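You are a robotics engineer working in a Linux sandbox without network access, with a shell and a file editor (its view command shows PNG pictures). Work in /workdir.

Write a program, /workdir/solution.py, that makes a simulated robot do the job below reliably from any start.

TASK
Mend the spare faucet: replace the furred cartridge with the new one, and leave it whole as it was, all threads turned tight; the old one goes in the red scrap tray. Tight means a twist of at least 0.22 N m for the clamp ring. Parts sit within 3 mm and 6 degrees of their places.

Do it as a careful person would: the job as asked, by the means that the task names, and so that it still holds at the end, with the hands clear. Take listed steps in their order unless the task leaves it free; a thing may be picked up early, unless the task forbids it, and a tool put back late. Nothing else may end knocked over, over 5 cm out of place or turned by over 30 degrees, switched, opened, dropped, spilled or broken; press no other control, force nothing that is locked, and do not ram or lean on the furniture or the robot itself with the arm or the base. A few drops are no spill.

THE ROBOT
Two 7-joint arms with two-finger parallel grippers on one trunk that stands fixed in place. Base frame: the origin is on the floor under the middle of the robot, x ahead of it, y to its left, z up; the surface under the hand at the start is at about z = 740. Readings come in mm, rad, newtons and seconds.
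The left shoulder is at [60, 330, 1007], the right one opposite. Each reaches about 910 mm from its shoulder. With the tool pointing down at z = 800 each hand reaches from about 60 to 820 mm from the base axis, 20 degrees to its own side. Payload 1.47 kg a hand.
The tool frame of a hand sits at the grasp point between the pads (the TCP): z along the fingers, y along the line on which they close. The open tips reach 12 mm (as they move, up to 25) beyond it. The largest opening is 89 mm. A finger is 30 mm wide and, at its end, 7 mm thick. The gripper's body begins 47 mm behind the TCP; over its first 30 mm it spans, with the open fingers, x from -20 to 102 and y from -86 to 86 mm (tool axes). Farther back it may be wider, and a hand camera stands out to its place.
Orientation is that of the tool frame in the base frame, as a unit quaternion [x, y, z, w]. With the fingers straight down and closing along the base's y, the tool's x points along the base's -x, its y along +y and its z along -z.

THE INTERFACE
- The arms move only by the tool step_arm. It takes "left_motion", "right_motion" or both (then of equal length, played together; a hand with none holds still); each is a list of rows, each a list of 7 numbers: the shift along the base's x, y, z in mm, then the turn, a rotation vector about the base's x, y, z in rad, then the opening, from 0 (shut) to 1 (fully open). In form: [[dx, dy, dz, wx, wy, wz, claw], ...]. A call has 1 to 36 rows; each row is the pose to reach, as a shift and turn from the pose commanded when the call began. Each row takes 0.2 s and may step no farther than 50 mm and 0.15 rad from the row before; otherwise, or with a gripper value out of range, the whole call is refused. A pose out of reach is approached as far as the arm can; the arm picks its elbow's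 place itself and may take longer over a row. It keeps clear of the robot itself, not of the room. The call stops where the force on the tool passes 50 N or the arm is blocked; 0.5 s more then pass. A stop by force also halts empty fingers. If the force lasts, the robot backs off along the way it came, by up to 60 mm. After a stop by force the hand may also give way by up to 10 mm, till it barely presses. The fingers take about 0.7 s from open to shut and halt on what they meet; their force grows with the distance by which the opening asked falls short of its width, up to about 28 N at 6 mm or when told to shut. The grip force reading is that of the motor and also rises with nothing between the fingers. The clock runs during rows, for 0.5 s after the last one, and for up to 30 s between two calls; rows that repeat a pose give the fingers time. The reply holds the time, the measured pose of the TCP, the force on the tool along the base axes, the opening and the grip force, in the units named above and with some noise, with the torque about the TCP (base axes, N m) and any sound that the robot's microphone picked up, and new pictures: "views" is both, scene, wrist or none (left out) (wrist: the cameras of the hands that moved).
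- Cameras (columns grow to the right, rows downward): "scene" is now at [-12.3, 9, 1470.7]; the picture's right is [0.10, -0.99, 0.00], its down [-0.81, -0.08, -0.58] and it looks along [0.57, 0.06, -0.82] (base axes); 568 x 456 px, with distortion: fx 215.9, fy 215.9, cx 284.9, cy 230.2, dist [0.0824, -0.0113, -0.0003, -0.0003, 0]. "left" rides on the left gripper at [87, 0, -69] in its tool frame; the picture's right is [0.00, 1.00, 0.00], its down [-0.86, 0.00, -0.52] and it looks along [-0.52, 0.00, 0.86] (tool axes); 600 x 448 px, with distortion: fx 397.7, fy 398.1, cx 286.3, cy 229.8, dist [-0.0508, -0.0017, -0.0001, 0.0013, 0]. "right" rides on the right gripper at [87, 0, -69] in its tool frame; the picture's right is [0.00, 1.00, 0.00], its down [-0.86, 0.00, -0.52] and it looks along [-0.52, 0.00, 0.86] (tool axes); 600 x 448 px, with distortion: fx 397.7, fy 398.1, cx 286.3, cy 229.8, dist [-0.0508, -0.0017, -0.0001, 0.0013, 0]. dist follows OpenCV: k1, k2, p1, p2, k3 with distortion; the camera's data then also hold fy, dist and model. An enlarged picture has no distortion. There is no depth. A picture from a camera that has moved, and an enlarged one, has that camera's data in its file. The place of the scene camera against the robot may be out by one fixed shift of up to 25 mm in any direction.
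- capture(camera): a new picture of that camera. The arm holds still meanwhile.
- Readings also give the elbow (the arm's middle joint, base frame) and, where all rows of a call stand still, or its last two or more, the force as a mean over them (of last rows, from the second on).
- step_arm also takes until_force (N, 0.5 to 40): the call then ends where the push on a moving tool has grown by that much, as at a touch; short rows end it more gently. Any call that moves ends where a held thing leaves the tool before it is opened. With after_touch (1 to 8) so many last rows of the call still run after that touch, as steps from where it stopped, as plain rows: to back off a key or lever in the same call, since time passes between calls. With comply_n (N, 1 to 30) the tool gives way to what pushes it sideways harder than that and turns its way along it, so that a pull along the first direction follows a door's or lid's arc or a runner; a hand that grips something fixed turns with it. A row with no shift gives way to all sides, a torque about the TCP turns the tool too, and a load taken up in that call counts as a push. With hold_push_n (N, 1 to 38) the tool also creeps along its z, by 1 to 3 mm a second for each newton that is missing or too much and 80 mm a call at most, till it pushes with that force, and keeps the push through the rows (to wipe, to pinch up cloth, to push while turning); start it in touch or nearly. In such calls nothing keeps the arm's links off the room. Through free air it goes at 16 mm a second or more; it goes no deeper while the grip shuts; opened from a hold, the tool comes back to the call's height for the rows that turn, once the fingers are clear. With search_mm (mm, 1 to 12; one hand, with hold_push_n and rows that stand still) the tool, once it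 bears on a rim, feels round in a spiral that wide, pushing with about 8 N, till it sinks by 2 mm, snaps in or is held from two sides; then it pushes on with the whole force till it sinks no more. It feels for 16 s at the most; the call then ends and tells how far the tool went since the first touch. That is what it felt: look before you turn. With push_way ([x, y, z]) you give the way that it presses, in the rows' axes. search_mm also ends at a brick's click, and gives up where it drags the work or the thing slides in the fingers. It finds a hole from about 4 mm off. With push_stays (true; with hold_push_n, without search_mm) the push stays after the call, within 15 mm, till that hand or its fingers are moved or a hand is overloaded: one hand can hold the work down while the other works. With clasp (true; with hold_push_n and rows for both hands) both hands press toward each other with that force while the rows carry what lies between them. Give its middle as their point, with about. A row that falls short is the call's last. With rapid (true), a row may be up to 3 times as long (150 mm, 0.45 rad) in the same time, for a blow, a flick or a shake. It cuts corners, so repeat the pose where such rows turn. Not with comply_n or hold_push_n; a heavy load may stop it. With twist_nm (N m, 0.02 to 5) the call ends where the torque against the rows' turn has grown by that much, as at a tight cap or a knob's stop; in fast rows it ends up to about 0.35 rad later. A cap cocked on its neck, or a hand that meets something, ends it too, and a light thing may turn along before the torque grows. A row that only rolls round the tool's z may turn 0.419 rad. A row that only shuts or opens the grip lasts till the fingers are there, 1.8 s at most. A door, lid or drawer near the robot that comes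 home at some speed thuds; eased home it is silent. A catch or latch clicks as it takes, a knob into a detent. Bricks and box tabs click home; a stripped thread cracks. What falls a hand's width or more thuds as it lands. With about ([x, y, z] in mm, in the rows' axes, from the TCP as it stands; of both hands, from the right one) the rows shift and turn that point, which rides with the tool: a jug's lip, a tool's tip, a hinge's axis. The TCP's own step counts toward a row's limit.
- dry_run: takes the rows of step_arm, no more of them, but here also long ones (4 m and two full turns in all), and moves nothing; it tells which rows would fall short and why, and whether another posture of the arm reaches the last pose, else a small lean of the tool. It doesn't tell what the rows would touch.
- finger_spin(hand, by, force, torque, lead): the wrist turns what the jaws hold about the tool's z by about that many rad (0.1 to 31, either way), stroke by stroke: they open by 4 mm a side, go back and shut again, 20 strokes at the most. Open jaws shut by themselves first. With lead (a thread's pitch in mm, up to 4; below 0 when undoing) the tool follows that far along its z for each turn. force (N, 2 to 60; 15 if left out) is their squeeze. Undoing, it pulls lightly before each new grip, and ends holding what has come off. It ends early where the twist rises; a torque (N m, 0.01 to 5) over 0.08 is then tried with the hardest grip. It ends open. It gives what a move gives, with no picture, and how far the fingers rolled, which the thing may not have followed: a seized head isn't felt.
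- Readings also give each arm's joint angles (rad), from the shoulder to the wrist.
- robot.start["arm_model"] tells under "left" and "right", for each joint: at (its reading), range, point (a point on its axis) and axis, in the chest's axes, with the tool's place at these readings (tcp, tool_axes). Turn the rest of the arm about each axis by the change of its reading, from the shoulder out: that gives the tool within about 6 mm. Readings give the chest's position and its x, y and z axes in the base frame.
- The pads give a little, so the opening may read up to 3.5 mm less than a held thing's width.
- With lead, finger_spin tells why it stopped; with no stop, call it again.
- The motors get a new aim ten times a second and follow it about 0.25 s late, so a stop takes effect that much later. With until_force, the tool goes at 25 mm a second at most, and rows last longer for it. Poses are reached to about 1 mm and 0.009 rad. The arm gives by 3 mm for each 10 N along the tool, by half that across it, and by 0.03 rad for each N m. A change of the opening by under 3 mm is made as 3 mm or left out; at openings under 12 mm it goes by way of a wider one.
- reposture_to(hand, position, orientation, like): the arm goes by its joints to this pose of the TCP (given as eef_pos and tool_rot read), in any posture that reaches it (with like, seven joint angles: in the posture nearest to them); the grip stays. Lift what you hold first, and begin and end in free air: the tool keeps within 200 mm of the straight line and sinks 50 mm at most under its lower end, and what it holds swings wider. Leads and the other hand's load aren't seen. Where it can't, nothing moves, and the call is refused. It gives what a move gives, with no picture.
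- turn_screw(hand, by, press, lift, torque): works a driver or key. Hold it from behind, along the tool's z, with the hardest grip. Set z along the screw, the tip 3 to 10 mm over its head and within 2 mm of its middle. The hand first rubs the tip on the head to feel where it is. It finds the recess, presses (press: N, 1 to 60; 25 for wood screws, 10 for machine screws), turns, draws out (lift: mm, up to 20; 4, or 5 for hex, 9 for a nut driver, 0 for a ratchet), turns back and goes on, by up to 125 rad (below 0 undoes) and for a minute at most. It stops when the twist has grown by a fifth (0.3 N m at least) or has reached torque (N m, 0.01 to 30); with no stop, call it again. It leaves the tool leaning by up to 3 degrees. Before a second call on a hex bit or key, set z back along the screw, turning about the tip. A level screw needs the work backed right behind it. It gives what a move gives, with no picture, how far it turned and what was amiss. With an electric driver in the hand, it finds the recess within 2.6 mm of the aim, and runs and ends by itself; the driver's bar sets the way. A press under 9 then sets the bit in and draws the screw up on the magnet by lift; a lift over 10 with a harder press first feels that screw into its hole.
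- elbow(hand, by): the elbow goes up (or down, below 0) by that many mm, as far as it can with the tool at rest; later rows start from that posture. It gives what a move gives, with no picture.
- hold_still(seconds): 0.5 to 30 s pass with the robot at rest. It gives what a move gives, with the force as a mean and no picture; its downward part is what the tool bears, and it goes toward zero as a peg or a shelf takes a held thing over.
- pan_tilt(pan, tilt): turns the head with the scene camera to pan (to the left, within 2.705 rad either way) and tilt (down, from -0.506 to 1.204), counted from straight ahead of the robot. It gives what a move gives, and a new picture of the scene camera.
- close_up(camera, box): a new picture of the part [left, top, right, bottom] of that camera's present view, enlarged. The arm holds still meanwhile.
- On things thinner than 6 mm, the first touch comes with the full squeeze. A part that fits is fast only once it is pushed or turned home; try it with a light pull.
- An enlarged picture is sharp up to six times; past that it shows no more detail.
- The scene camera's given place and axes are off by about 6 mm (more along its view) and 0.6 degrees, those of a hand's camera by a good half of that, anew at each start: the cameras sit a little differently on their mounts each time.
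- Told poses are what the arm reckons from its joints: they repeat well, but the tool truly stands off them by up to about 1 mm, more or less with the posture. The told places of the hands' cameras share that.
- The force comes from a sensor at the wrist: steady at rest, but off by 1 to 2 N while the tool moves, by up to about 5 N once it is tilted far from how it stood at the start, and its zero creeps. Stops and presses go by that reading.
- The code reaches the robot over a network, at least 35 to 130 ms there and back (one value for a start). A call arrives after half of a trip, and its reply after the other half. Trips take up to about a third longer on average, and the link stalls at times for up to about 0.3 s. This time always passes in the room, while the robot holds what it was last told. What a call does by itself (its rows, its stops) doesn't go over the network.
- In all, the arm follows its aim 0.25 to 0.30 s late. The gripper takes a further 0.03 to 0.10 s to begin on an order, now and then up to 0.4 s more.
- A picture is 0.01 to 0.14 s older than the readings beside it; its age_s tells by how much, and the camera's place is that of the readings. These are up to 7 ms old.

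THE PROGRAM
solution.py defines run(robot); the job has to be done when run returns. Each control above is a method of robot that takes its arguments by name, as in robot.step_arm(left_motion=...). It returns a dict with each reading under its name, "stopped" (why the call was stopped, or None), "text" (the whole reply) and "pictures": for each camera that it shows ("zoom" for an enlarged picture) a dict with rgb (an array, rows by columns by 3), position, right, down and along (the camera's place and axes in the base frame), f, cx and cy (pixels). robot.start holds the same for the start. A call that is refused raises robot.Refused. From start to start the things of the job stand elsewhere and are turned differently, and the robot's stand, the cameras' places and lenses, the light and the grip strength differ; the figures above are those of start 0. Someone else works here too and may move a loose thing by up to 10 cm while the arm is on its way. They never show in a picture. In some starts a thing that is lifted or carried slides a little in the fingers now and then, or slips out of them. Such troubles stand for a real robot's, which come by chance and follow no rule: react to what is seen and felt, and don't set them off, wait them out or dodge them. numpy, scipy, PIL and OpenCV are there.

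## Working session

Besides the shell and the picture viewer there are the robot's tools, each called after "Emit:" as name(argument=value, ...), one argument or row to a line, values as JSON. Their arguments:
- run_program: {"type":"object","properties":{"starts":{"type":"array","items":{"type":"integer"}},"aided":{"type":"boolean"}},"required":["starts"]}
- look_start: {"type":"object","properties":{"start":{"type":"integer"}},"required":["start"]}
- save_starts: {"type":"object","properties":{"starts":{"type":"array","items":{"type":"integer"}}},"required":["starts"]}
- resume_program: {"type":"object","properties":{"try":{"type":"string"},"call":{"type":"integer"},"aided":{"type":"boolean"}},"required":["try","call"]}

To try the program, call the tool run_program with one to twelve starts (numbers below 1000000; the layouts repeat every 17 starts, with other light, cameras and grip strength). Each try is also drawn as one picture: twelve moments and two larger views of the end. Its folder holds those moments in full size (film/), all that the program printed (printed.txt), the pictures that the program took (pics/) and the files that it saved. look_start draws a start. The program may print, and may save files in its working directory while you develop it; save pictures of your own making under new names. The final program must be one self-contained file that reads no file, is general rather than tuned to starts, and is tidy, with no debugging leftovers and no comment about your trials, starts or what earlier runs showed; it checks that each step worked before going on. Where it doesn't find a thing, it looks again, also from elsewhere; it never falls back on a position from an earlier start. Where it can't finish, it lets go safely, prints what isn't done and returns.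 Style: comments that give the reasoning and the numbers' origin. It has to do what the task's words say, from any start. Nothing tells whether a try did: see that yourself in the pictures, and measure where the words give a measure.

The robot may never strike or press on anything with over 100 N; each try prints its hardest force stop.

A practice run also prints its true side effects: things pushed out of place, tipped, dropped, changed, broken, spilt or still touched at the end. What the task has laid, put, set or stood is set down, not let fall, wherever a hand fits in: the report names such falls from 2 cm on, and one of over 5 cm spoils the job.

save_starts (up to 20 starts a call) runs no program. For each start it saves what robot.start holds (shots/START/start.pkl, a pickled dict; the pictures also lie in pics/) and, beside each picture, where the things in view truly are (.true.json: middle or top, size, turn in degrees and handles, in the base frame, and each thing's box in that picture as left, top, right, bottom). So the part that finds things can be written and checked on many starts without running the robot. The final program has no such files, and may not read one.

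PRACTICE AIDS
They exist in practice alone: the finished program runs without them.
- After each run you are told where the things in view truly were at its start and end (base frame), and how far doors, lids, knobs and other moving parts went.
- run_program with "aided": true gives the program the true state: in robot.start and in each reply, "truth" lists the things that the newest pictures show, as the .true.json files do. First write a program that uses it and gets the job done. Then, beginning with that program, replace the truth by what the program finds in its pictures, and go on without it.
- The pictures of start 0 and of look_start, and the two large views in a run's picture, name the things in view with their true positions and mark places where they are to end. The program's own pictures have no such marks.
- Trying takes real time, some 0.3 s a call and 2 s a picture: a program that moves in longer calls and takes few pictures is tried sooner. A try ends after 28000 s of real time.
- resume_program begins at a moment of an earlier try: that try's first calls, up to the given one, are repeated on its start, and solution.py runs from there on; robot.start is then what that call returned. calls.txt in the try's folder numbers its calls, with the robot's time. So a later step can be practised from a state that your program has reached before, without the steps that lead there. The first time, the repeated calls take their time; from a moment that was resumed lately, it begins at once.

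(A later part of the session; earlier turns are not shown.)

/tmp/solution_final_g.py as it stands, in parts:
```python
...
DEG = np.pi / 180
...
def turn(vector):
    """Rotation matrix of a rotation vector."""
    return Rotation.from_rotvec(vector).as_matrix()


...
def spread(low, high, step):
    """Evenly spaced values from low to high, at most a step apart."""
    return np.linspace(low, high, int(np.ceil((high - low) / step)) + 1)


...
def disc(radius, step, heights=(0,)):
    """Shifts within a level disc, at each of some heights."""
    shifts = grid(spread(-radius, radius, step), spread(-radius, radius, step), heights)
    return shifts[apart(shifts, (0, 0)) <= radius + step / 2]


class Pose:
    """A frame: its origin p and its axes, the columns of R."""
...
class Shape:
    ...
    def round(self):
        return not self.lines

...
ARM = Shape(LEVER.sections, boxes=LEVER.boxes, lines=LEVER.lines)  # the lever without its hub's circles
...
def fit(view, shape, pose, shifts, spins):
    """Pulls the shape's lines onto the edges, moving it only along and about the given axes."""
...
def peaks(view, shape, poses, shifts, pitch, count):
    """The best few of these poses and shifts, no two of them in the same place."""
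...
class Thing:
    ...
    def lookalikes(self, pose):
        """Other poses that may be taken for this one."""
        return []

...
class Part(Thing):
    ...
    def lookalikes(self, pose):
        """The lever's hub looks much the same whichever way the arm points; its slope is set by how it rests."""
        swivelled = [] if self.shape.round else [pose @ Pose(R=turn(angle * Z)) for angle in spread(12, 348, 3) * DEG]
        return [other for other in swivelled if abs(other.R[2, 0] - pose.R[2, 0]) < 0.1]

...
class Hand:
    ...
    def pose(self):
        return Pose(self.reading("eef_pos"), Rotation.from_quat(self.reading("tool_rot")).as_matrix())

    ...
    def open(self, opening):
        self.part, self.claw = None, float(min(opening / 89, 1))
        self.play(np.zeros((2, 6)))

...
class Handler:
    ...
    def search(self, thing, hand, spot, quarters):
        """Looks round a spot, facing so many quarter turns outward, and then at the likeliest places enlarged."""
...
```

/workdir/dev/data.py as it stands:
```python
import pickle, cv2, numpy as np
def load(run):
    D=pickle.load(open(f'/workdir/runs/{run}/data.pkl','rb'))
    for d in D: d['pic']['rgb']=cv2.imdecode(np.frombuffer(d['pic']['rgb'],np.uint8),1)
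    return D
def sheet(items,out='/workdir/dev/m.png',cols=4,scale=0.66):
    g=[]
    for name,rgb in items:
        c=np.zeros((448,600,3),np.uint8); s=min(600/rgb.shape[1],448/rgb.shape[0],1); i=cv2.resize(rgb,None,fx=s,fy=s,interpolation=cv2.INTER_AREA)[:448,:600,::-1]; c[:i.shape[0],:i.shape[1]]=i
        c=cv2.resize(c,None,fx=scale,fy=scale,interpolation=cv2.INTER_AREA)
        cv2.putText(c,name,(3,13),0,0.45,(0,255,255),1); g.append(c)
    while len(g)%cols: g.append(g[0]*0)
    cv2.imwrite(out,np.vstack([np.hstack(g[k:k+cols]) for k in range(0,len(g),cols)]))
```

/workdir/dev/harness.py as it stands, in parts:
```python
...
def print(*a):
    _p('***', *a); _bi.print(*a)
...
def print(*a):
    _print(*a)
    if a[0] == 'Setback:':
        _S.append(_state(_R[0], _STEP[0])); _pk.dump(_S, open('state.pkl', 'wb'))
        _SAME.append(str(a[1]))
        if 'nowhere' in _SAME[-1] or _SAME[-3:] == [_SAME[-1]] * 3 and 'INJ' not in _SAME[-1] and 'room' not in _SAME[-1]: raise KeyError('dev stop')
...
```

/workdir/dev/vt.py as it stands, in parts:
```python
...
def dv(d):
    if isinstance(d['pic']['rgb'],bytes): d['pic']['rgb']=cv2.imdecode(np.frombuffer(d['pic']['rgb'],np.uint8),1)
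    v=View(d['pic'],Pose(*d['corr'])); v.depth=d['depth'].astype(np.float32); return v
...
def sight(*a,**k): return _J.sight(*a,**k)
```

```bash
cd /workdir && cat dev/build.sh; ls dev | tr '\n' ' '; cat dev/x11.py; grep -l "blocked" runs/0[5-7]*/printed.txt 2>/dev/null; grep -h "Setback" runs/0[67]*/printed.txt | sed 's/[0-9]\+/N/g' | sort | uniq -c | sort -rn | cut -c1-200 | head -30
```

```text
cd /workdir; if [ "$1" = final ]; then cat src/*.py > solution.py; else cat src/*.py dev/harness.py $@ > solution.py; fi; python3 -c "import ast;ast.parse(open('solution.py').read())"; wc -l solution.py; python3 -m pyflakes solution.py 2>/dev/null | head
bias.py build.sh c1.py corr.pkl data.py e1.py e10.py e11.py e12.py e13.py e2.py e3.py e4.py e5.py e6.py e7.py e8.py e9.py ed.py h1.py h2.py harness.py inj.py last.sh lib0.py m.png m1.png m2.png mkstate.py mont.py o.txt o1.txt o2.txt odd.sh ov.py ov0.png ov12.png ov6.png p4 solution_027.txt t1.py t10.py t11.py t12.py t13.py t14.py t15.py t16.py t17.py t18.py t19.py t2.py t20.py t21.py t22.py t23.py t24.py t25.py t26.py t27.py t28.py t29.py t3.py t30.py t31.py t32.py t33.py t34.py t35.py t36.py t37.py t38.py t39.py t4.py t40.py t41.py t42.py t43.py t44.pkl t44.py t45.py t46.py t47.pkl t47.py t47F.pkl t47L.pkl t48.py t49.pkl t49.py t5.py t50.py t51.py t52.py t53.py t54.py t55.py t56.py t57.py t58.py t59.py t6.py t60.py t61.py t62.py t63.py t64.py t65.py t7.py t8.py t9.py top.py top_all.png vt.py x1.py x10.py x11.py x2.py x3.py x4.py x5.py x6.py x7.py x8.py x9.py def experiment(robot):
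    j, s = _restore(robot, '066_start96302', robot.start['time'] - 3)
    j.insist(j.regroup)
    h = j.right
    for (x, y), (fx, fy), hd in (((95, 0), (170, 0), np.pi), ((75, 30), (75, 70), np.pi / 2), ((112, -29), (112, -70), np.pi / 2)):
        j.find(j.faucet, h)
        j.fetch(h, j.ring, j.holds_well)
        F = j.faucet.pose
        R = facing(F.yaw + hd)
        if not h.reaches(Pose(F.p + 100 * Z, R)): R = facing(F.yaw + hd + np.pi)
        j.travel(h, Pose(F((fx, fy, 150)), R)); j.measure(h)
        off = R @ h.held.p
        h.move(Pose(F((fx, fy, 17)) - off, R), 5, until_force=5)
        _p('stopped', h.move(Pose(F((x, y, 17)) - off, R), 3, until_force=5))
        h.feel(h.pose.moved(-10 * Z)); h.spare = 6; j.release(h)
        h.move(h.pose.moved(100 * Z), 10)
        _p('PLACED', F.inverse(j.ring.pose.p))
        j.setbacks = 0
        j.insist(partial(j.take_off, j.ring))
_wrap(Handler, 'draw_out', lambda s, r, h, p: f'{p.name} {s.faucet.pose.inverse(p.pose.p)} F {h.reading("ft_force")}')
runs/072_start97406/printed.txt
     16 Setback: the fingers shut to N mm instead of N
     15 Setback: the right arm falls short
      9 Setback: INJECTED drop of the furred cartridge at [N.N -N.N N.N]
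      8 Setback: the lever slipped out of the fingers
      8 Setback: INJECTED drop of the clamp ring at [ N.N -N.N  N.N]
      6 Setback: INJECTED drop of the lever at [ N.N -N.N  N.N]
      5 Setback: the furred cartridge slipped out of the fingers
      5 Setback: the dome cover slipped out of the fingers
      5 Setback: INJECTED drop of the new cartridge at [ N.N -N.N  N.N]
      5 Setback: INJECTED drop of the dome cover at [ N.N -N.N  N.N]
      4 Setback: the dome cover doesn't come out from under the spout
      4 Setback: the clamp ring slipped out of the fingers
      3 Setback: INJECTED drop of the furred cartridge at [N.N  N.N N.N]
      3 Setback: INJECTED drop of the dome cover at [N.N -N.N N.N]
      2 Setback: the new cartridge slipped out of the fingers
      2 Setback: the new cartridge is nowhere to be seen
      2 Setback: the fingers met something on the way to the dome cover
      2 Setback: the dome cover is nowhere to be seen
      2 Setback: the clamp ring doesn't go down to its seat
      2 Setback: INJECTED drop of the new cartridge at [N.N -N.N N.N]
      2 Setback: INJECTED drop of the furred cartridge at [ N.N -N.N  N.N]
      2 Setback: INJECTED drop of the clamp ring at [N.  N.N N.N]
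      1 Setback: there was no room for the fingers at the clamp ring
      1 Setback: the right hand was stopped: stopped in row N (right hand): the arm was blocked; the commanded pose is now the measured one
      1 Setback: the new cartridge has shifted in the fingers
      1 Setback: the lever is nowhere to be seen
      1 Setback: the lever has shifted in the fingers
      1 Setback: the lever doesn't sit right
      1 Setback: the lever doesn't go down to its seat
      1 Setback: the furred cartridge is nowhere to be seen
```

```bash
cd /workdir && for s in 97401 97405 97409; do echo == $s; grep -n -B7 -A6 "fingers shut to" runs/072_start$s/log.txt | cut -c1-210; done 2>&1 | head -90
```

```text
== 97401
106-[834] lift lever [ 720.8 -286.9  787.8] cpu 0.0
107-[836] measure lever  False tcp-in-part [56.5  0.3  0.6] lean 179.6 err [-0.5 -1.5  0.2] tilt 179.7/180 yaw -0.3 0.65/69 cpu 1.2
108-[842]     step_arm ['heard: thud']
109-[843] *** Setback: INJECTED drop of the lever at [ 720.7 -287.4  979.2]
110-[864] confirm faucet True [527.6  35.8 740.5] err [ 0.6 -1.3  0.5] tilt 0.0/0 yaw 0.1 q [0.2 0.5 0.6] 0.71/791 cpu 0.5
111-[867] search lever at [ 720.7 -310.9] 1 True err [ -0.5 -64.3   0.5] tilt 180.0/180 yaw 146.3 0.67/275 0.67/275 cpu 24.5
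112-[893] confirm lever True [ 741.4 -212.9  768.5] err [-13.8 -56.3   0.5] tilt 180.0/180 yaw 119.3 q [-0.1  0.9  0.4] 0.63/362 0.60/363 cpu 1.7
113:[904] *** Setback: the fingers shut to 0 mm instead of 17
114-[926] confirm faucet True [528.4  36.3 740.5] err [ 1.3 -0.8  0.5] tilt 0.0/0 yaw 0.1 q [0.1 0.5 0.7] 0.71/792 cpu 0.5
115-[929] search lever at [ 720.3 -238. ] 1 True err [ 0.3 -1.3  0.5] tilt 180.0/180 yaw 0.0 0.67/364 0.67/364 cpu 22.2
116-[952] confirm lever True [ 741.5 -212.5  769.5] err [ 0.7 -0.7  1.5] tilt 180.0/180 yaw -0.5 q [-0.1  1.   0.5] 0.73/361 cpu 0.8
117-[972] grip right lever at [ 726.3 -158.1  767.3] hd -74 lean 0 w 18.0 spare 22 cpu 0.2
118-[974] lift lever [ 726.5 -158.4  787.5] cpu 0.0
119-[978] measure lever  False tcp-in-part [56.5 -0.1  2.2] lean 179.6 err [ 0.6 -2.1  1.1] tilt 179.9/180 yaw -0.5 0.56/66!c0.00 cpu 1.2
== 97405
21-[174] confirm lever True [532.  -95.4 780.5] err [-1.4  1.2  1.4] tilt 170.8/171 yaw 0.7 q [0.4 0.2 0.1] 0.69/369 cpu 0.7
22-[187] grip right lever at [480.3 -95.8 767.7] hd 1 lean 0 w 18.0 spare 22 cpu 0.2
23-[189] lift lever [480.5 -95.7 788.4] cpu 0.0
24-[195] *** Setback: INJECTED drop of the lever at [ 509.1 -420.6  818.1]
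25-[215] confirm faucet True [ 616.1 -127.6  740.9] err [-0.7  1.4  0.8] tilt 0.0/0 yaw -0.3 q [0.1 0.4 0.3] 0.54/805 cpu 0.5
26-[218] search lever at [ 518.3 -439. ] 1 True err [46.2 -5.7 -4.8] tilt 172.9/173 yaw -90.5 0.50/343 0.50/343 cpu 20.9
27-[240] confirm lever True [ 539.7 -418.1  775.1] err [ 52.3 -22.7  -5.6] tilt 173.3/173 yaw -122.8 q [-0.2  0.3  0.1] 0.56/311 0.58/312 cpu 1.5
28:[258] *** Setback: the fingers shut to 0 mm instead of 18
29-[285] confirm faucet True [ 616.2 -127.9  740.9] err [-0.6  1.1  0.8] tilt 0.0/0 yaw -0.4 q [0.3 0.4 0. ] 0.56/808 cpu 0.4
30-[288] search lever at [ 571. -415.] 1 True err [ 47.2 -42.7  -7.3] tilt 173.1/174 yaw -164.3 0.46/377 0.46/377 cpu 22.5
31-[313] confirm lever True [ 540.4 -418.4  774.8] err [ 45.  -44.6  -7. ] tilt 173.2/174 yaw -170.4 q [-0.1  0.3 -0.1] 0.53/376 cpu 0.7
32:[329] *** Setback: the fingers shut to 0 mm instead of 17
33-[352] confirm faucet True [ 615.8 -127.7  740.9] err [-1.1  1.3  0.8] tilt 0.0/0 yaw -0.4 q [ 0.6  0.4 -0.4] 0.55/797 cpu 0.4
34-[356] search lever at [ 566.2 -436.7] 1 True err [-0.5  0.6  0. ] tilt 173.1/174 yaw 0.8 0.59/375 0.59/375 cpu 22.3
35-[381] confirm lever True [ 537.8 -423.4  773.8] err [ 0.3  0.4 -0.8] tilt 174.1/174 yaw 0.6 q [ 0.3  0.2 -0.5] 0.57/375 cpu 0.8
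36-[395] grip right lever at [ 500.6 -380.3  781.4] hd -230 lean 0 w 18.0 spare 22 cpu 0.2
37-[397] lift lever [ 499.8 -380.2  801.3] cpu 0.0
38-[403] measure lever  True tcp-in-part [58.   1.4 -0.4] lean 173.6 err [-1.2 -0.4  1.1] tilt 179.2/179 yaw 1.5 0.60/243 cpu 1.3
== 97409
15-[120]     step_arm ['heard: pop']
16-[120] lift lever [461.3 -65.2 910.4] cpu 0.0
17-[123]     step_arm ['heard: thud']
18-[124] *** Setback: INJECTED drop of the lever at [ 478.  -104.   931.2]
19-[145] confirm faucet True [461.5 -65.4 739.9] err [ 0.2 -0.4 -0.1] tilt 0.0/0 yaw 0.3 q [ 0.7  0.1 -0.1] 0.56/798 cpu 0.5
20-[146] search lever at [ 471. -137.] 1 True err [ 23.9 -34.4  -5.9] tilt 167.2/167 yaw 77.5 0.56/382 0.56/382 cpu 23.6
21-[174] confirm lever True [ 558.5 -110.   771.6] err [ 25.7 -34.5  -7.4] tilt 167.2/167 yaw 81.3 q [ 0.6  0.3 -0.2] 0.67/369 cpu 0.7
22:[190] *** Setback: the fingers shut to 0 mm instead of 18
23-[218] confirm faucet True [461.1 -65.3 739.9] err [-0.1 -0.3 -0.1] tilt 0.0/0 yaw 0.4 q [0.3 0.1 0.2] 0.60/794 cpu 0.5
24-[220] search lever at [ 546.9 -141.4] 1 True err [ 0.7 -1.1 -0.9] tilt 167.6/167 yaw -0.2 0.72/364 0.72/364 cpu 28.9
25-[251] confirm lever True [ 558.4 -110.1  771.9] err [ 0.2 -0.6  0.5] tilt 167.2/167 yaw -0.2 q [0.3 0.2 0.2] 0.83/345 cpu 0.7
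26-[272] grip right lever at [ 506.8 -106.6  782.3] hd -183 lean 18 w 18.0 spare 11.0 cpu 0.1
27-[274] lift lever [ 506.9 -106.3  802.8] cpu 0.0
28-[280]     step_arm ['heard: thud']
```

```bash
cd /workdir && grep -H "fingers shut to" runs/0[4-7]*/printed.txt | cut -c1-140 | tail -40; cat dev/harness.py
```

```text
runs/040_start141/printed.txt:Setback: the fingers shut to 0 mm instead of 54
runs/045_start146/printed.txt:Setback: the fingers shut to 0 mm instead of 47
runs/046_start205/printed.txt:Setback: the fingers shut to 0 mm instead of 38
runs/047_start214/printed.txt:Setback: the fingers shut to 0 mm instead of 47
runs/047_start5150/printed.txt:Setback: the fingers shut to 0 mm instead of 38
runs/058_start92002/printed.txt:Setback: the fingers shut to 0 mm instead of 47
runs/059_start93024/printed.txt:Setback: the fingers shut to 0 mm instead of 54
runs/060_start94101/printed.txt:Setback: the fingers shut to 0 mm instead of 38
runs/063_start95201/printed.txt:Setback: the fingers shut to 0 mm instead of 38
runs/063_start95205/printed.txt:Setback: the fingers shut to 0 mm instead of 17
runs/063_start95205/printed.txt:Setback: the fingers shut to 0 mm instead of 17
runs/063_start95205/printed.txt:Setback: the fingers shut to 0 mm instead of 17
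runs/063_start95205/printed.txt:Setback: the fingers shut to 0 mm instead of 17
runs/063_start95205/printed.txt:Setback: the fingers shut to 0 mm instead of 17
runs/063_start95205/printed.txt:Setback: the fingers shut to 0 mm instead of 17
runs/063_start95205/printed.txt:Setback: the fingers shut to 0 mm instead of 17
runs/063_start95209/printed.txt:Setback: the fingers shut to 0 mm instead of 54
runs/068_start96309/printed.txt:Setback: the fingers shut to 39 mm instead of 45
runs/071_start97409/printed.txt:Setback: the fingers shut to 0 mm instead of 54
runs/072_start97401/printed.txt:Setback: the fingers shut to 0 mm instead of 17
runs/072_start97405/printed.txt:Setback: the fingers shut to 0 mm instead of 18
runs/072_start97405/printed.txt:Setback: the fingers shut to 0 mm instead of 17
runs/072_start97409/printed.txt:Setback: the fingers shut to 0 mm instead of 18


# ================================================================== development harness (not in the final file)
import pickle as _pk, time as _tm, traceback as _tb, builtins as _bi
np.set_printoptions(precision=1, suppress=True, linewidth=200)
_log = open('log.txt', 'w'); _T = {}; _D = []; _R = [None]
_N = {'lever': 'faucet lever', 'faucet': 'spare faucet'}
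def _p(*a):
    t = _R[0].link.now['time'] if _R[0] else 0
    _log.write(f'[{t:.0f}] ' + ' '.join(str(x) for x in a) + '\n'); _log.flush()
def print(*a):
    _p('***', *a); _bi.print(*a)
_call = Link.__call__
def _lc(self, control, **k):
    r = _call(self, control, **k)
    for t in r.get('truth', []) or []: _T[t['name']] = t
    h = [l for l in r['text'].split('\n') if l.startswith('heard') or 'reach' in l or 'search' in l.lower()]
    if h: _p('   ', control, h)
    if r.get('stopped') and 'until_force' not in k and 'twist_nm' not in k: _p('   STOP', r['stopped'][:150])
    return r
Link.__call__ = _lc
def _err(thing, pose):
    t = _T.get(_N.get(thing.name, thing.name))
    if not t or pose is None: return ''
    if 'centre' not in t: return f"err {pose(4 * Z) - t['top']} yaw {(pose.yaw / DEG - t['yaw'] + 90) % 180 - 90:.1f}"
    m = np.array([35, 0, 50.]) if thing.name == 'faucet' else thing.shape.middle
    s = f"err {pose(m) - t['centre']} tilt {pose.tilt / DEG:.1f}/{t['tilt']}"
    return s + ('' if thing.shape.round else f" yaw {wrap(pose.yaw - t['yaw'] * DEG) / DEG:.1f}")
_Q = []
_isin = Thing.is_in
def _ii(self, view, s):
    r = _isin(self, view, s); _Q.append(f'{s.quality:.2f}/{s.count}' + ('' if r else f'!c{view.share_of(self.hue, self.shape, s.pose):.2f}')); return r
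Thing.is_in = _ii
def _wrap(cls, name, after):
    f = getattr(cls, name)
    def g(self, *a, **k):
        t0 = _tm.process_time(); n = len(_Q)
        r = f(self, *a, **k)
        _p(name, after(self, r, *a, **k), *_Q[n:], f'cpu {_tm.process_time() - t0:.1f}'); del _Q[n:]
        return r
    setattr(cls, name, g)
_wrap(Handler, 'confirm', lambda s, r, th, h: f'{th.name} {r} {th.pose.p if th.pose else ""} {_err(th, th.pose)} q {np.round(h.reading("joint angles")[:3], 1)}')
_wrap(Handler, 'search', lambda s, r, th, h, sp, hd: f'{th.name} at {sp[:2]} {hd:.0f} {r} {_err(th, th.pose)}')
_wrap(Handler, 'measure', lambda s, r, h, onlooker=None: f'{h.part.name} {"ONLOOKER" if onlooker else ""} {r} tcp-in-part {h.held.inverse.p} lean {180 - h.held.tilt / DEG:.1f} {_err(h.part, h.pose @ h.held)}')
_wrap(Handler, 'grip', lambda s, r, h, p: f'{h.side} {p.name} at {h.pose.p} hd {h.heading / DEG:.0f} lean {180 - h.pose.tilt / DEG:.0f} w {h.opening} spare {h.spare}')
_wrap(Handler, 'set_down', lambda s, r, h, sp=None: f'{h.side} at {h.pose.p}')
_LT = [0]
_wrap(Handler, 'lift', lambda s, r, h, p: _LT.__setitem__(0, s.link.now['time']) or f'{p.name} {h.pose.p}')
_play0 = Hand.play
def _pl(self, steps, **o):
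    p0, t0, part = self.pose.p, self.link.now['time'], self.part
    try: return _play0(self, steps, **o)
    except Setback as e:
        if 'slipped' in str(e): _p('SLIP', part.name, 'from', p0, 'to', self.pose.p, 'planned', np.array(steps)[-1][:3], f'call began {t0 - _LT[0]:.1f} s after lift, lasted {self.link.now["time"] - t0:.1f}', self.link.now.get('stopped'))
        raise
Hand.play = _pl
_wrap(Handler, 'hand_over', lambda s, r: f'{r}')
_wrap(Repair, 'touch_table', lambda s, r: f'{s.bench.level:.2f} at {s.right.pose.p} F {s.right.reading("ft_force")}')
_wrap(Repair, 'calibrate_right', lambda s, r: f'{s.right.correction.p}')
_wrap(Repair, 'calibrate_left', lambda s, r: f'{s.left.correction.p}')
_wrap(Repair, 'unscrew', lambda s, r, p: f'{s.right.pose.p}')
_wrap(Repair, 'insert', lambda s, r, p: f'{p.name} off seat {s.faucet.pose.inverse(p.pose.p) - p.seat * Z}')
_wrap(Repair, 'tighten', lambda s, r, p: f'wrist {s.right.wrist}')
_wrap(Repair, 'press', lambda s, r, p: f'{p.name} {s.right.pose.p}')
def _insp(s, r, p):
    o = s.faucet.pose.moved(p.seat * Z).inverse @ p.pose
    return f'{p.name} off {o.p} tilt {o.tilt / DEG:.1f} yaw {o.yaw / DEG:.1f}'
_wrap(Repair, 'inspect', _insp)
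_look = Handler.look
def _lk(self, hand, thing, point, radius):
    v = _look(self, hand, thing, point, radius)
    import sys
    _D.append(dict(tag=sys._getframe(1).f_code.co_name, name=thing.name, t=self.link.now['time'], side=hand.side, w=hand.opening,
                   tool=(hand.pose.p, hand.pose.R), corr=(hand.correction.p, hand.correction.R), depth=v.depth.astype(np.float16), point=point,
                   prior=(lambda p: p and (p.p, p.R))(hand.pose @ hand.held if thing is hand.part else thing.pose), truth=dict(_T),
                   faucet=self.faucet.pose and (self.faucet.pose.p, self.faucet.pose.R), parts=[p.name for p in self.faucet.parts],
                   pic=dict(position=v.told.p, right=v.told.R[:, 0], down=v.told.R[:, 1], along=v.told.R[:, 2], f=v.f[0], fy=v.f[1], cx=v.centre[0], cy=v.centre[1],
                            rgb=cv2.imencode('.png', v.rgb)[1].tobytes())))
    return v
Handler.look = _lk
_init = Repair.__init__
def _ri(self, robot):
    _init(self, robot); _R[0] = self
Repair.__init__ = _ri
_run = run
def run(robot):
    try:
        (globals().get('experiment') or _run)(robot)
    except Exception:
        _p('EXC', _tb.format_exc()); _bi.print('EXC', _tb.format_exc()[-40:])
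    _p('END cpu', _tm.process_time())
    _pk.dump(_D, open('data.pkl', 'wb'))


# ---- state at each setback, for resume_program
import os as _os
_S = []
def _pp(p): return p and (p.p, p.R)
def _state(j, step):
    return dict(t=j.link.now['time'], step=step, start=_T0[0], level=j.bench.level, shift=j.bench.shift, first=j.bench.first, free=j.bench.free, table=j.bench.table,
                parts=[p.name for p in j.faucet.parts], things={t.name: (_pp(t.pose), t.spot) for t in j.things}, setbacks=j.setbacks,
                hands={h.side: (_pp(h.correction), h.doubt, h.claw, h.spare, h.part and h.part.name, _pp(h.held)) for h in j.hands})
_T0 = [None]; _STEP = [0]
_insist = Repair.insist
def _ins(self, step):
    if _T0[0] is None: _T0[0] = {k: v for k, v in self.link.robot.start.items() if k != 'truth'}
    r = _insist(self, step); _STEP[0] += 1
    return r
Repair.insist = _ins
_print = print
def print(*a):
    _print(*a)
    if a[0] == 'Setback:':
        _S.append(_state(_R[0], _STEP[0])); _pk.dump(_S, open('state.pkl', 'wb'))
        _SAME.append(str(a[1]))
        if 'nowhere' in _SAME[-1] or _SAME[-3:] == [_SAME[-1]] * 3 and 'INJ' not in _SAME[-1] and 'room' not in _SAME[-1]: raise KeyError('dev stop')
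_SAME = []
def _restore(robot, run, t):
    s = min(_pk.load(open(f'/workdir/runs/{run}/state.pkl', 'rb')), key=lambda s: abs(s['t'] - t))
    class Fake: start = s['start']
    j = Repair(Fake); j.link.robot, j.link.now = robot, robot.start; _T0[0] = s['start']; _STEP[0] = s['step']
    N = {t.name: t for t in j.things}; P = lambda p: p and Pose(*p)
    j.faucet.build([N[n] for n in s['parts']])
    for n, (p, spot) in s['things'].items(): N[n].pose, N[n].spot = P(p), spot
    for h in j.hands:
        c, h.doubt, h.claw, h.spare, n, held = s['hands'][h.side]; h.correction, h.part, h.held = P(c), n and N[n], P(held)
    b = j.bench; b.level, b.shift, b.first, b.free, b.table = (s[k] for k in ('level', 'shift', 'first', 'free', 'table'))
    return j, s
def _go_on(j, s, count=99):
    j.insist(j.regroup); _STEP[0] = s['step']
    for name, step in j.steps()[s['step']:s['step'] + count]:
        if not j.insist(step): return _p('FAILED', name)
_lookouts = Handler.lookouts
def _lo(self, thing):
    import itertools
    return itertools.islice(_lookouts(self, thing), 14)
Handler.lookouts = _lo
_wrap(Handler, 'drag', lambda s, r, h, p: f'{h.side} {p.name} hand {h.pose.p} hd {h.heading / DEG:.0f} z {h.pose.R[:, 2]} F {h.reading("ft_force")} part {p.pose.p}')
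_wrap(Handler, 'draw_out', lambda s, r, h, p: f'{p.name} {s.faucet.pose.inverse(p.pose.p)}')
```

```bash
cd /workdir && cat dev/vt.py; cat dev/t64.py; cat dev/t65.py | head -40
```

```text
import sys; sys.path.insert(0,'/workdir/dev')
from data import *
import glob
for f in sorted(glob.glob('/workdir/src/*.py')): exec(compile(open(f).read(),f,'exec'))
np.set_printoptions(precision=2,suppress=True,linewidth=170)
def overlay(view,shape,pose,up=1,im=None):
    if im is None:
        im=cv2.resize(view.rgb,None,fx=up,fy=up,interpolation=cv2.INTER_CUBIC).copy()
        im=(255*(im/255.)**0.75).astype(np.uint8)
    pts,px,n=view.trace(shape,pose,2.0); k=view.shows(pose(pts)); pts,px,n=pts[k],px[k],n[k]
    if len(pts):
        off,w=view.match(px,n,max(0.5*view.scale(pose.p),1.5))
        for q,o,ww in zip(px,off,w):
            good=ww>0.4 and abs(o)<max(0.35*view.scale(pose.p),0.8)
            cv2.circle(im,tuple(np.round(((q+0.5)*up-0.5)*8).astype(int)),10,(0,255,0) if good else (255,0,0),-1,cv2.LINE_AA,3)
    return im
def tpose(t,k=0):
    a=t['yaw']*DEG; c=np.array(t['centre'],float)
    return Pose([*(c[:2]-k*level(a)[:2]),t['foot_top_z'][0]],turn(a*Z))
def mkview(d,corr=Pose()):
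    v=View(d['pic'],corr); v.hide(Pose(d['p'],d['R'])(finger_cloud(round(d['w'])))); return v
RUNS=['017_start1','017_start13','017_start15']+[f'018_start{k}' for k in (0,2,5,6,8,9,10,13)]+['020_start10']
def dv(d):
    if isinstance(d['pic']['rgb'],bytes): d['pic']['rgb']=cv2.imdecode(np.frombuffer(d['pic']['rgb'],np.uint8),1)
    v=View(d['pic'],Pose(*d['corr'])); v.depth=d['depth'].astype(np.float32); return v
class _Rb: start=pickle.load(open('/workdir/shots/3/start.pkl','rb'))
PARTS={p.name:p for p in Repair(_Rb).things if isinstance(p,Part)}
def faucet_of(d):
    f=Faucet('faucet',BODY); f.build([PARTS[n] for n in d['parts']]); f.pose=d['faucet'] and Pose(*d['faucet']); return f

_J=Repair(_Rb); _J.bench.level=740.3
def sight(*a,**k): return _J.sight(*a,**k)
exec(open('/workdir/dev/vt.py').read())
import time
run=sys.argv[1]
D=pickle.load(open(f'/workdir/runs/{run}/data.pkl','rb')); S=pickle.load(open(f'/workdir/runs/{run}/state.pkl','rb'))[-1]
j=_J; j.right.doubt=0; j.bench.level=S['level']; j.leaflet.pose=Pose(*S['things']['leaflet'][0]); j.faucet.pose=Pose(*S['things']['faucet'][0]); j.faucet.build([j.old,j.ring,j.dome])
print('leaflet',j.leaflet.pose.p,j.leaflet.pose.yaw/DEG)
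g=[]
for d in D:
    if d['tag']=='search' and d['name']=='lever' and d['t']<320:
        v=dv(d); wide=v.f[0]<700
        tr=d['truth']['faucet lever']
        if apart(d['point'],tr['centre'])>(140 if wide else 40): continue
        t0=time.process_time()
        if wide: seen=[j.sight(v,j.lever,p,4,14) for p in j.guesses(v,j.lever,d['point'],130,4)]
        else: seen=[j.sight(v,j.lever,p,4,12) for p in j.guesses(v,j.lever,d['point'],30,3)]
        seen.sort(key=lambda s:-s.weight)
        print(round(d['t']),round(v.f[0]),'true',tr['centre'],tr['tilt'],'cpu',round(time.process_time()-t0,1))
        for s in seen[:4]: print('   ',s.pose(LEVER.middle),round(s.pose.tilt/DEG),round(s.pose.yaw/DEG),round(s.quality,2),s.count,round(s.weight,1),j.may_lie(j.right,j.lever,s.pose), j.leaflet.pose.inverse(s.pose(LEVER.middle)))
        g.append(cv2.resize(overlay(v,LEVER,seen[0].pose)[...,::-1],(400,300)))
while len(g)%4: g.append(g[0]*0)
cv2.imwrite('dev/m.png',np.vstack([np.hstack(g[k:k+4]) for k in range(0,len(g),4)]))
exec(open('/workdir/dev/vt.py').read())
run='066_start96309'
D=pickle.load(open(f'/workdir/runs/{run}/data.pkl','rb'))
g=[]
for d in D:
    if round(d['t']) in (291,324,228) and d['tag']=='search':
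        v=dv(d); F=Pose(*d['faucet'])
        c=v.project(F((100,0,55))); x0,y0=int(c[0]-50),int(c[1]-50); x0=max(x0,0); y0=min(max(y0,0),v.rgb.shape[0]-100)
        im=cv2.resize(v.rgb[y0:y0+100,x0:x0+100],None,fx=5,fy=5,interpolation=cv2.INTER_CUBIC).copy()
        for z,col in ((48,(255,0,0)),(40,(0,255,0)),(32,(0,0,255))):
            for p in v.project(F(10*level(spread(0,6.28,0.3))+(102,0,z))):
                cv2.circle(im,tuple(np.round((p-(x0,y0)+0.5)*5).astype(int)),2,col,-1)
        g.append(im[...,::-1])
cv2.imwrite('dev/m.png',np.hstack(g))
```

```bash
cd /workdir && python3 - <<'E' 2>&1 | cut -c1-200 | tail -40
import pickle,cv2,numpy as np
ims=[]
for s,lo,hi in (('97401',864,895),('97405',215,242),('97405',285,315),('97409',145,176)):
    D=pickle.load(open(f'runs/072_start{s}/data.pkl','rb'))
    sel=[(k,d) for k,d in enumerate(D) if d['name']=='lever' and lo<=d['t']<=hi]
    for k,d in sel[:4]:
        im=cv2.imdecode(np.frombuffer(d['pic']['rgb'],np.uint8),1)[...,::-1]
        im=np.ascontiguousarray(cv2.resize(im,(480,360))); cv2.putText(im,f"{s} {k} {d['tag']} {d['t']:.0f}",(3,16),0,0.6,(0,255,255)); ims.append(im)
        print(s,k,d['tag'],d['t'],d['truth'].get('faucet lever'))
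    while len(ims)%4: ims.append(ims[0]*0)
cv2.imwrite('dev/m.png',np.vstack([np.hstack(ims[k:k+4]) for k in range(0,len(ims),4)]))
E
```

```text
97401 70 search 866.6 {'name': 'faucet lever', 'centre': [732.0, -180.0, 754.0], 'size': [104.0, 38.0, 28.0], 'yaw': 106.0, 'tilt': 180, 'foot_top_z': [740.0, 768.0]}
97401 71 search 866.6 {'name': 'faucet lever', 'centre': [732.0, -180.0, 754.0], 'size': [104.0, 38.0, 28.0], 'yaw': 106.0, 'tilt': 180, 'foot_top_z': [740.0, 768.0]}
97401 72 confirm 892.7 {'name': 'faucet lever', 'centre': [732.0, -180.0, 754.0], 'size': [104.0, 38.0, 28.0], 'yaw': 106.0, 'tilt': 180, 'foot_top_z': [740.0, 768.0]}
97401 73 confirm 892.7 {'name': 'faucet lever', 'centre': [732.0, -180.0, 754.0], 'size': [104.0, 38.0, 28.0], 'yaw': 106.0, 'tilt': 180, 'foot_top_z': [740.0, 768.0]}
97405 24 search 217.7 {'name': 'faucet lever', 'centre': [519.0, -392.0, 764.0], 'size': [104.0, 38.0, 28.0], 'yaw': 127.0, 'tilt': 173, 'foot_top_z': [743.0, 784.0]}
97405 25 search 217.7 {'name': 'faucet lever', 'centre': [519.0, -392.0, 764.0], 'size': [104.0, 38.0, 28.0], 'yaw': 127.0, 'tilt': 173, 'foot_top_z': [743.0, 784.0]}
97405 26 confirm 240.1 {'name': 'faucet lever', 'centre': [519.0, -392.0, 764.0], 'size': [104.0, 38.0, 28.0], 'yaw': 127.0, 'tilt': 173, 'foot_top_z': [743.0, 784.0]}
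97405 27 confirm 240.1 {'name': 'faucet lever', 'centre': [519.0, -392.0, 764.0], 'size': [104.0, 38.0, 28.0], 'yaw': 127.0, 'tilt': 173, 'foot_top_z': [743.0, 784.0]}
97405 29 search 288.1 {'name': 'faucet lever', 'centre': [519.0, -394.0, 764.0], 'size': [104.0, 38.0, 28.0], 'yaw': 130.0, 'tilt': 174, 'foot_top_z': [743.0, 784.0]}
97405 30 search 288.1 {'name': 'faucet lever', 'centre': [519.0, -394.0, 764.0], 'size': [104.0, 38.0, 28.0], 'yaw': 130.0, 'tilt': 174, 'foot_top_z': [743.0, 784.0]}
97405 31 confirm 313.0 {'name': 'faucet lever', 'centre': [519.0, -394.0, 764.0], 'size': [104.0, 38.0, 28.0], 'yaw': 130.0, 'tilt': 174, 'foot_top_z': [743.0, 784.0]}
97409 20 search 146.4 {'name': 'faucet lever', 'centre': [523.0, -107.0, 765.0], 'size': [104.0, 38.0, 28.0], 'yaw': 177.0, 'tilt': 167, 'foot_top_z': [739.0, 791.0]}
97409 21 search 146.4 {'name': 'faucet lever', 'centre': [523.0, -107.0, 765.0], 'size': [104.0, 38.0, 28.0], 'yaw': 177.0, 'tilt': 167, 'foot_top_z': [739.0, 791.0]}
97409 22 confirm 173.8 {'name': 'faucet lever', 'centre': [523.0, -107.0, 765.0], 'size': [104.0, 38.0, 28.0], 'yaw': 177.0, 'tilt': 167, 'foot_top_z': [739.0, 791.0]}
```

View /workdir/dev/m.png

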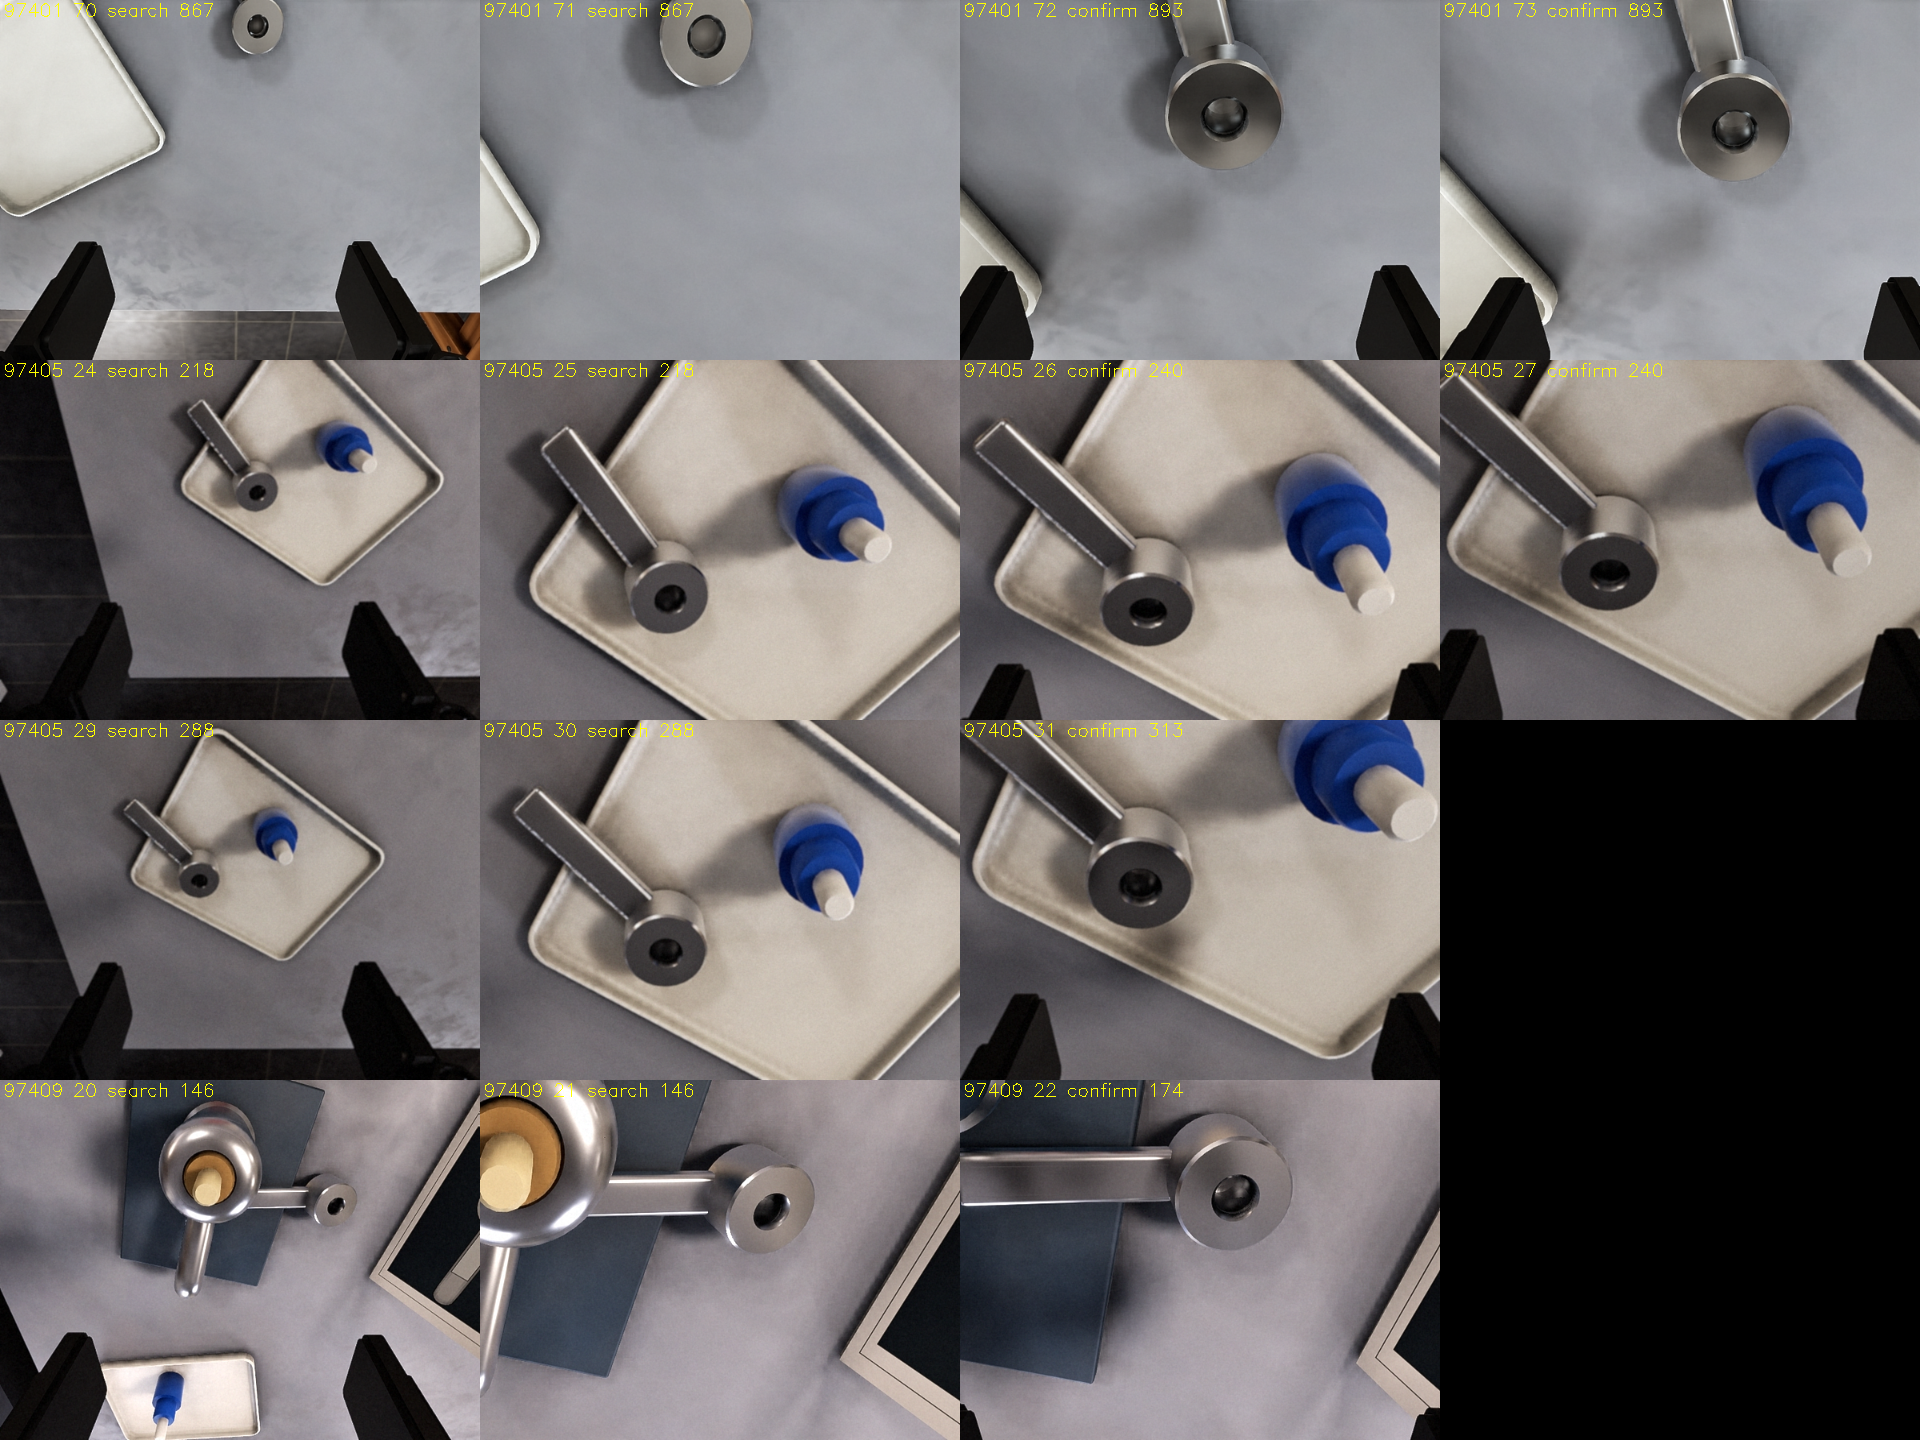

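```bash
cd /workdir && cat > dev/t66.py <<'E'
exec(open('/workdir/dev/vt.py').read())
j=_J; j.right.doubt=0
for s,ks in (('97401',(72,73)),('97405',(26,27,31)),('97409',(22,))):
    D=pickle.load(open(f'/workdir/runs/072_start{s}/data.pkl','rb'))
    for k in ks:
        d=D[k]; v=dv(d); tr=d['truth']['faucet lever']; prior=Pose(*d['prior'])
        sg=j.sight(v,j.lever,prior,8,6)
        print(s,k,'true yaw',tr['yaw'],'seen',round(sg.pose.yaw/DEG),round(sg.pose.tilt/DEG),round(sg.weight,1),'ARM',round(fit(v,ARM,sg.pose,(X,Y),Z).weight,1))
        for name,L in (('filtered',j.lever.lookalikes(sg.pose)),('all',[sg.pose @ Pose(R=turn(a*Z)) for a in spread(12,348,3)*DEG])):
            for p in peaks(v,ARM,L,disc(2,2),2,1):
                r=j.sight(v,j.lever,p,2,2)
                print('   ',name,len(L),round(p.yaw/DEG),'->',round(r.pose.yaw/DEG),round(r.weight,1),'ARM',round(fit(v,ARM,r.pose,(X,Y),Z).weight,1))
E
python3 dev/t66.py 2>&1 | cut -c1-200 | tail -30
```

```text
97401 72 true yaw 106.0 seen -110 180 7.7 ARM 1.4
    filtered 113 -152 -> -147 8.0 ARM 3.1
    all 113 -152 -> -147 8.0 ARM 3.1
97401 73 true yaw 106.0 seen -129 180 7.5 ARM 2.4
    filtered 113 -141 -> -141 8.0 ARM 3.0
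    all 113 -141 -> -141 8.0 ARM 3.0
97405 26 true yaw 127.0 seen 39 173 7.2 ARM 1.3
    filtered 81 4 -> 3 6.4 ARM 2.4
    all 113 129 -> 129 8.2 ARM 4.2
97405 27 true yaw 127.0 seen 4 173 6.7 ARM 2.5
    filtered 58 40 -> 41 7.0 ARM 1.2
    all 113 127 -> 129 7.9 ARM 3.6
97405 31 true yaw 130.0 seen -40 173 6.5 ARM 1.5
    filtered 47 17 -> 14 6.8 ARM 2.5
    all 113 128 -> 130 9.0 ARM 5.9
97409 22 true yaw 177.0 seen -102 167 9.0 ARM 1.9
    filtered 29 -113 -> -113 9.0 ARM 2.0
    all 113 175 -> 177 11.6 ARM 6.6
```

```bash
cd /workdir && python3 - <<'E' 2>&1 | cut -c1-200 | tail -40
import glob,re
n=0
for f in sorted(glob.glob('runs/0[5-7]*/log.txt')):
    for l in open(f):
        m=re.search(r'confirm lever True .*tilt ([\d.]+)/(\d+) yaw (-?[\d.]+)',l)
        if m:
            n+=1
            if abs(float(m[3]))>12 or abs(float(m[1])-float(m[2]))>15: print(f[5:20],l[:120].strip())
print(n)
E
```

```text
072_start97401/ [893] confirm lever True [ 741.4 -212.9  768.5] err [-13.8 -56.3   0.5] tilt 180.0/180 yaw 119.3 q [-0.1  0.9  0.4] 0.63
072_start97405/ [240] confirm lever True [ 539.7 -418.1  775.1] err [ 52.3 -22.7  -5.6] tilt 173.3/173 yaw -122.8 q [-0.2  0.3  0.1] 0.5
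072_start97405/ [313] confirm lever True [ 540.4 -418.4  774.8] err [ 45.  -44.6  -7. ] tilt 173.2/174 yaw -170.4 q [-0.1  0.3 -0.1] 0.5
072_start97409/ [174] confirm lever True [ 558.5 -110.   771.6] err [ 25.7 -34.5  -7.4] tilt 167.2/167 yaw 81.3 q [ 0.6  0.3 -0.2] 0.67/
115
```

```bash
cd /workdir && tail -30 runs/072_start97407/log.txt | cut -c1-200; python3 - <<'E' 2>&1 | cut -c1-200 | tail -12
import pickle,cv2,numpy as np
ims=[]
D=pickle.load(open(f'runs/072_start97407/data.pkl','rb'))
S=pickle.load(open(f'runs/072_start97407/state.pkl','rb'))
print([s['t'] for s in S])
t0=S[-2]['t']
sel=[(k,d) for k,d in enumerate(D) if d['t']>t0]
for k,d in sel[:8]:
    im=cv2.imdecode(np.frombuffer(d['pic']['rgb'],np.uint8),1)[...,::-1]
    im=np.ascontiguousarray(cv2.resize(im,(480,360))); cv2.putText(im,f"{k} {d['name']} {d['tag']} {d['t']:.0f}",(3,16),0,0.6,(0,255,255)); ims.append(im)
print(d['truth'].get('clamp ring'), d['faucet'][0])
while len(ims)%4: ims.append(ims[0]*0)
cv2.imwrite('dev/m.png',np.vstack([np.hstack(ims[k:k+4]) for k in range(0,len(ims),4)]))
E
```

```text
    ~~~~~~~~~~^^^^^^^^^^^^^^^^^^^^^^^^^^^^^^^^^^^
  File "solution.py", line 1524, in fetch
    holder = self.take(hand, part)
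  File "solution.py", line 1504, in take
    self.find(part, hand)
    ~~~~~~~~~^^^^^^^^^^^^
  File "solution.py", line 1162, in find
    raise Setback(f"the {thing.name} is nowhere to be seen")
<run_path>.Setback: the clamp ring is nowhere to be seen

During handling of the above exception, another exception occurred:

Traceback (most recent call last):
  File "solution.py", line 1728, in run
    (globals().get('experiment') or _run)(robot)
    ~~~~~~~~~~~~~~~~~~~~~~~~~~~~~~~~~~~~~^^^^^^^
  File "solution.py", line 1636, in run
    while steps and repair.insist(steps[0][1]):
                    ~~~~~~~~~~~~~^^^^^^^^^^^^^
  File "solution.py", line 1747, in _ins
    r = _insist(self, step); _STEP[0] += 1
  File "solution.py", line 1414, in insist
    print("Setback:", setback)
    ~~~~~^^^^^^^^^^^^^^^^^^^^^
  File "solution.py", line 1756, in print
    if 'nowhere' in _SAME[-1] or _SAME[-3:] == [_SAME[-1]] * 3 and 'INJ' not in _SAME[-1] and 'room' not in _SAME[-1]: raise KeyError('dev stop')
                                                                                                                       ^^^^^^^^^^^^^^^^^^^^^^^^^^
KeyError: 'dev stop'

[752] END cpu 169.443904087
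[166.2, 347.0, 394.4, 580.8, 751.9]
{'name': 'clamp ring', 'centre': [603.0, -76.0, 815.0], 'size': [47.0, 47.0, 16.0], 'yaw': 136.0, 'tilt': 163, 'foot_top_z': [799.0, 831.0]} [605.04698847  -8.23720025 740.09      ]
```

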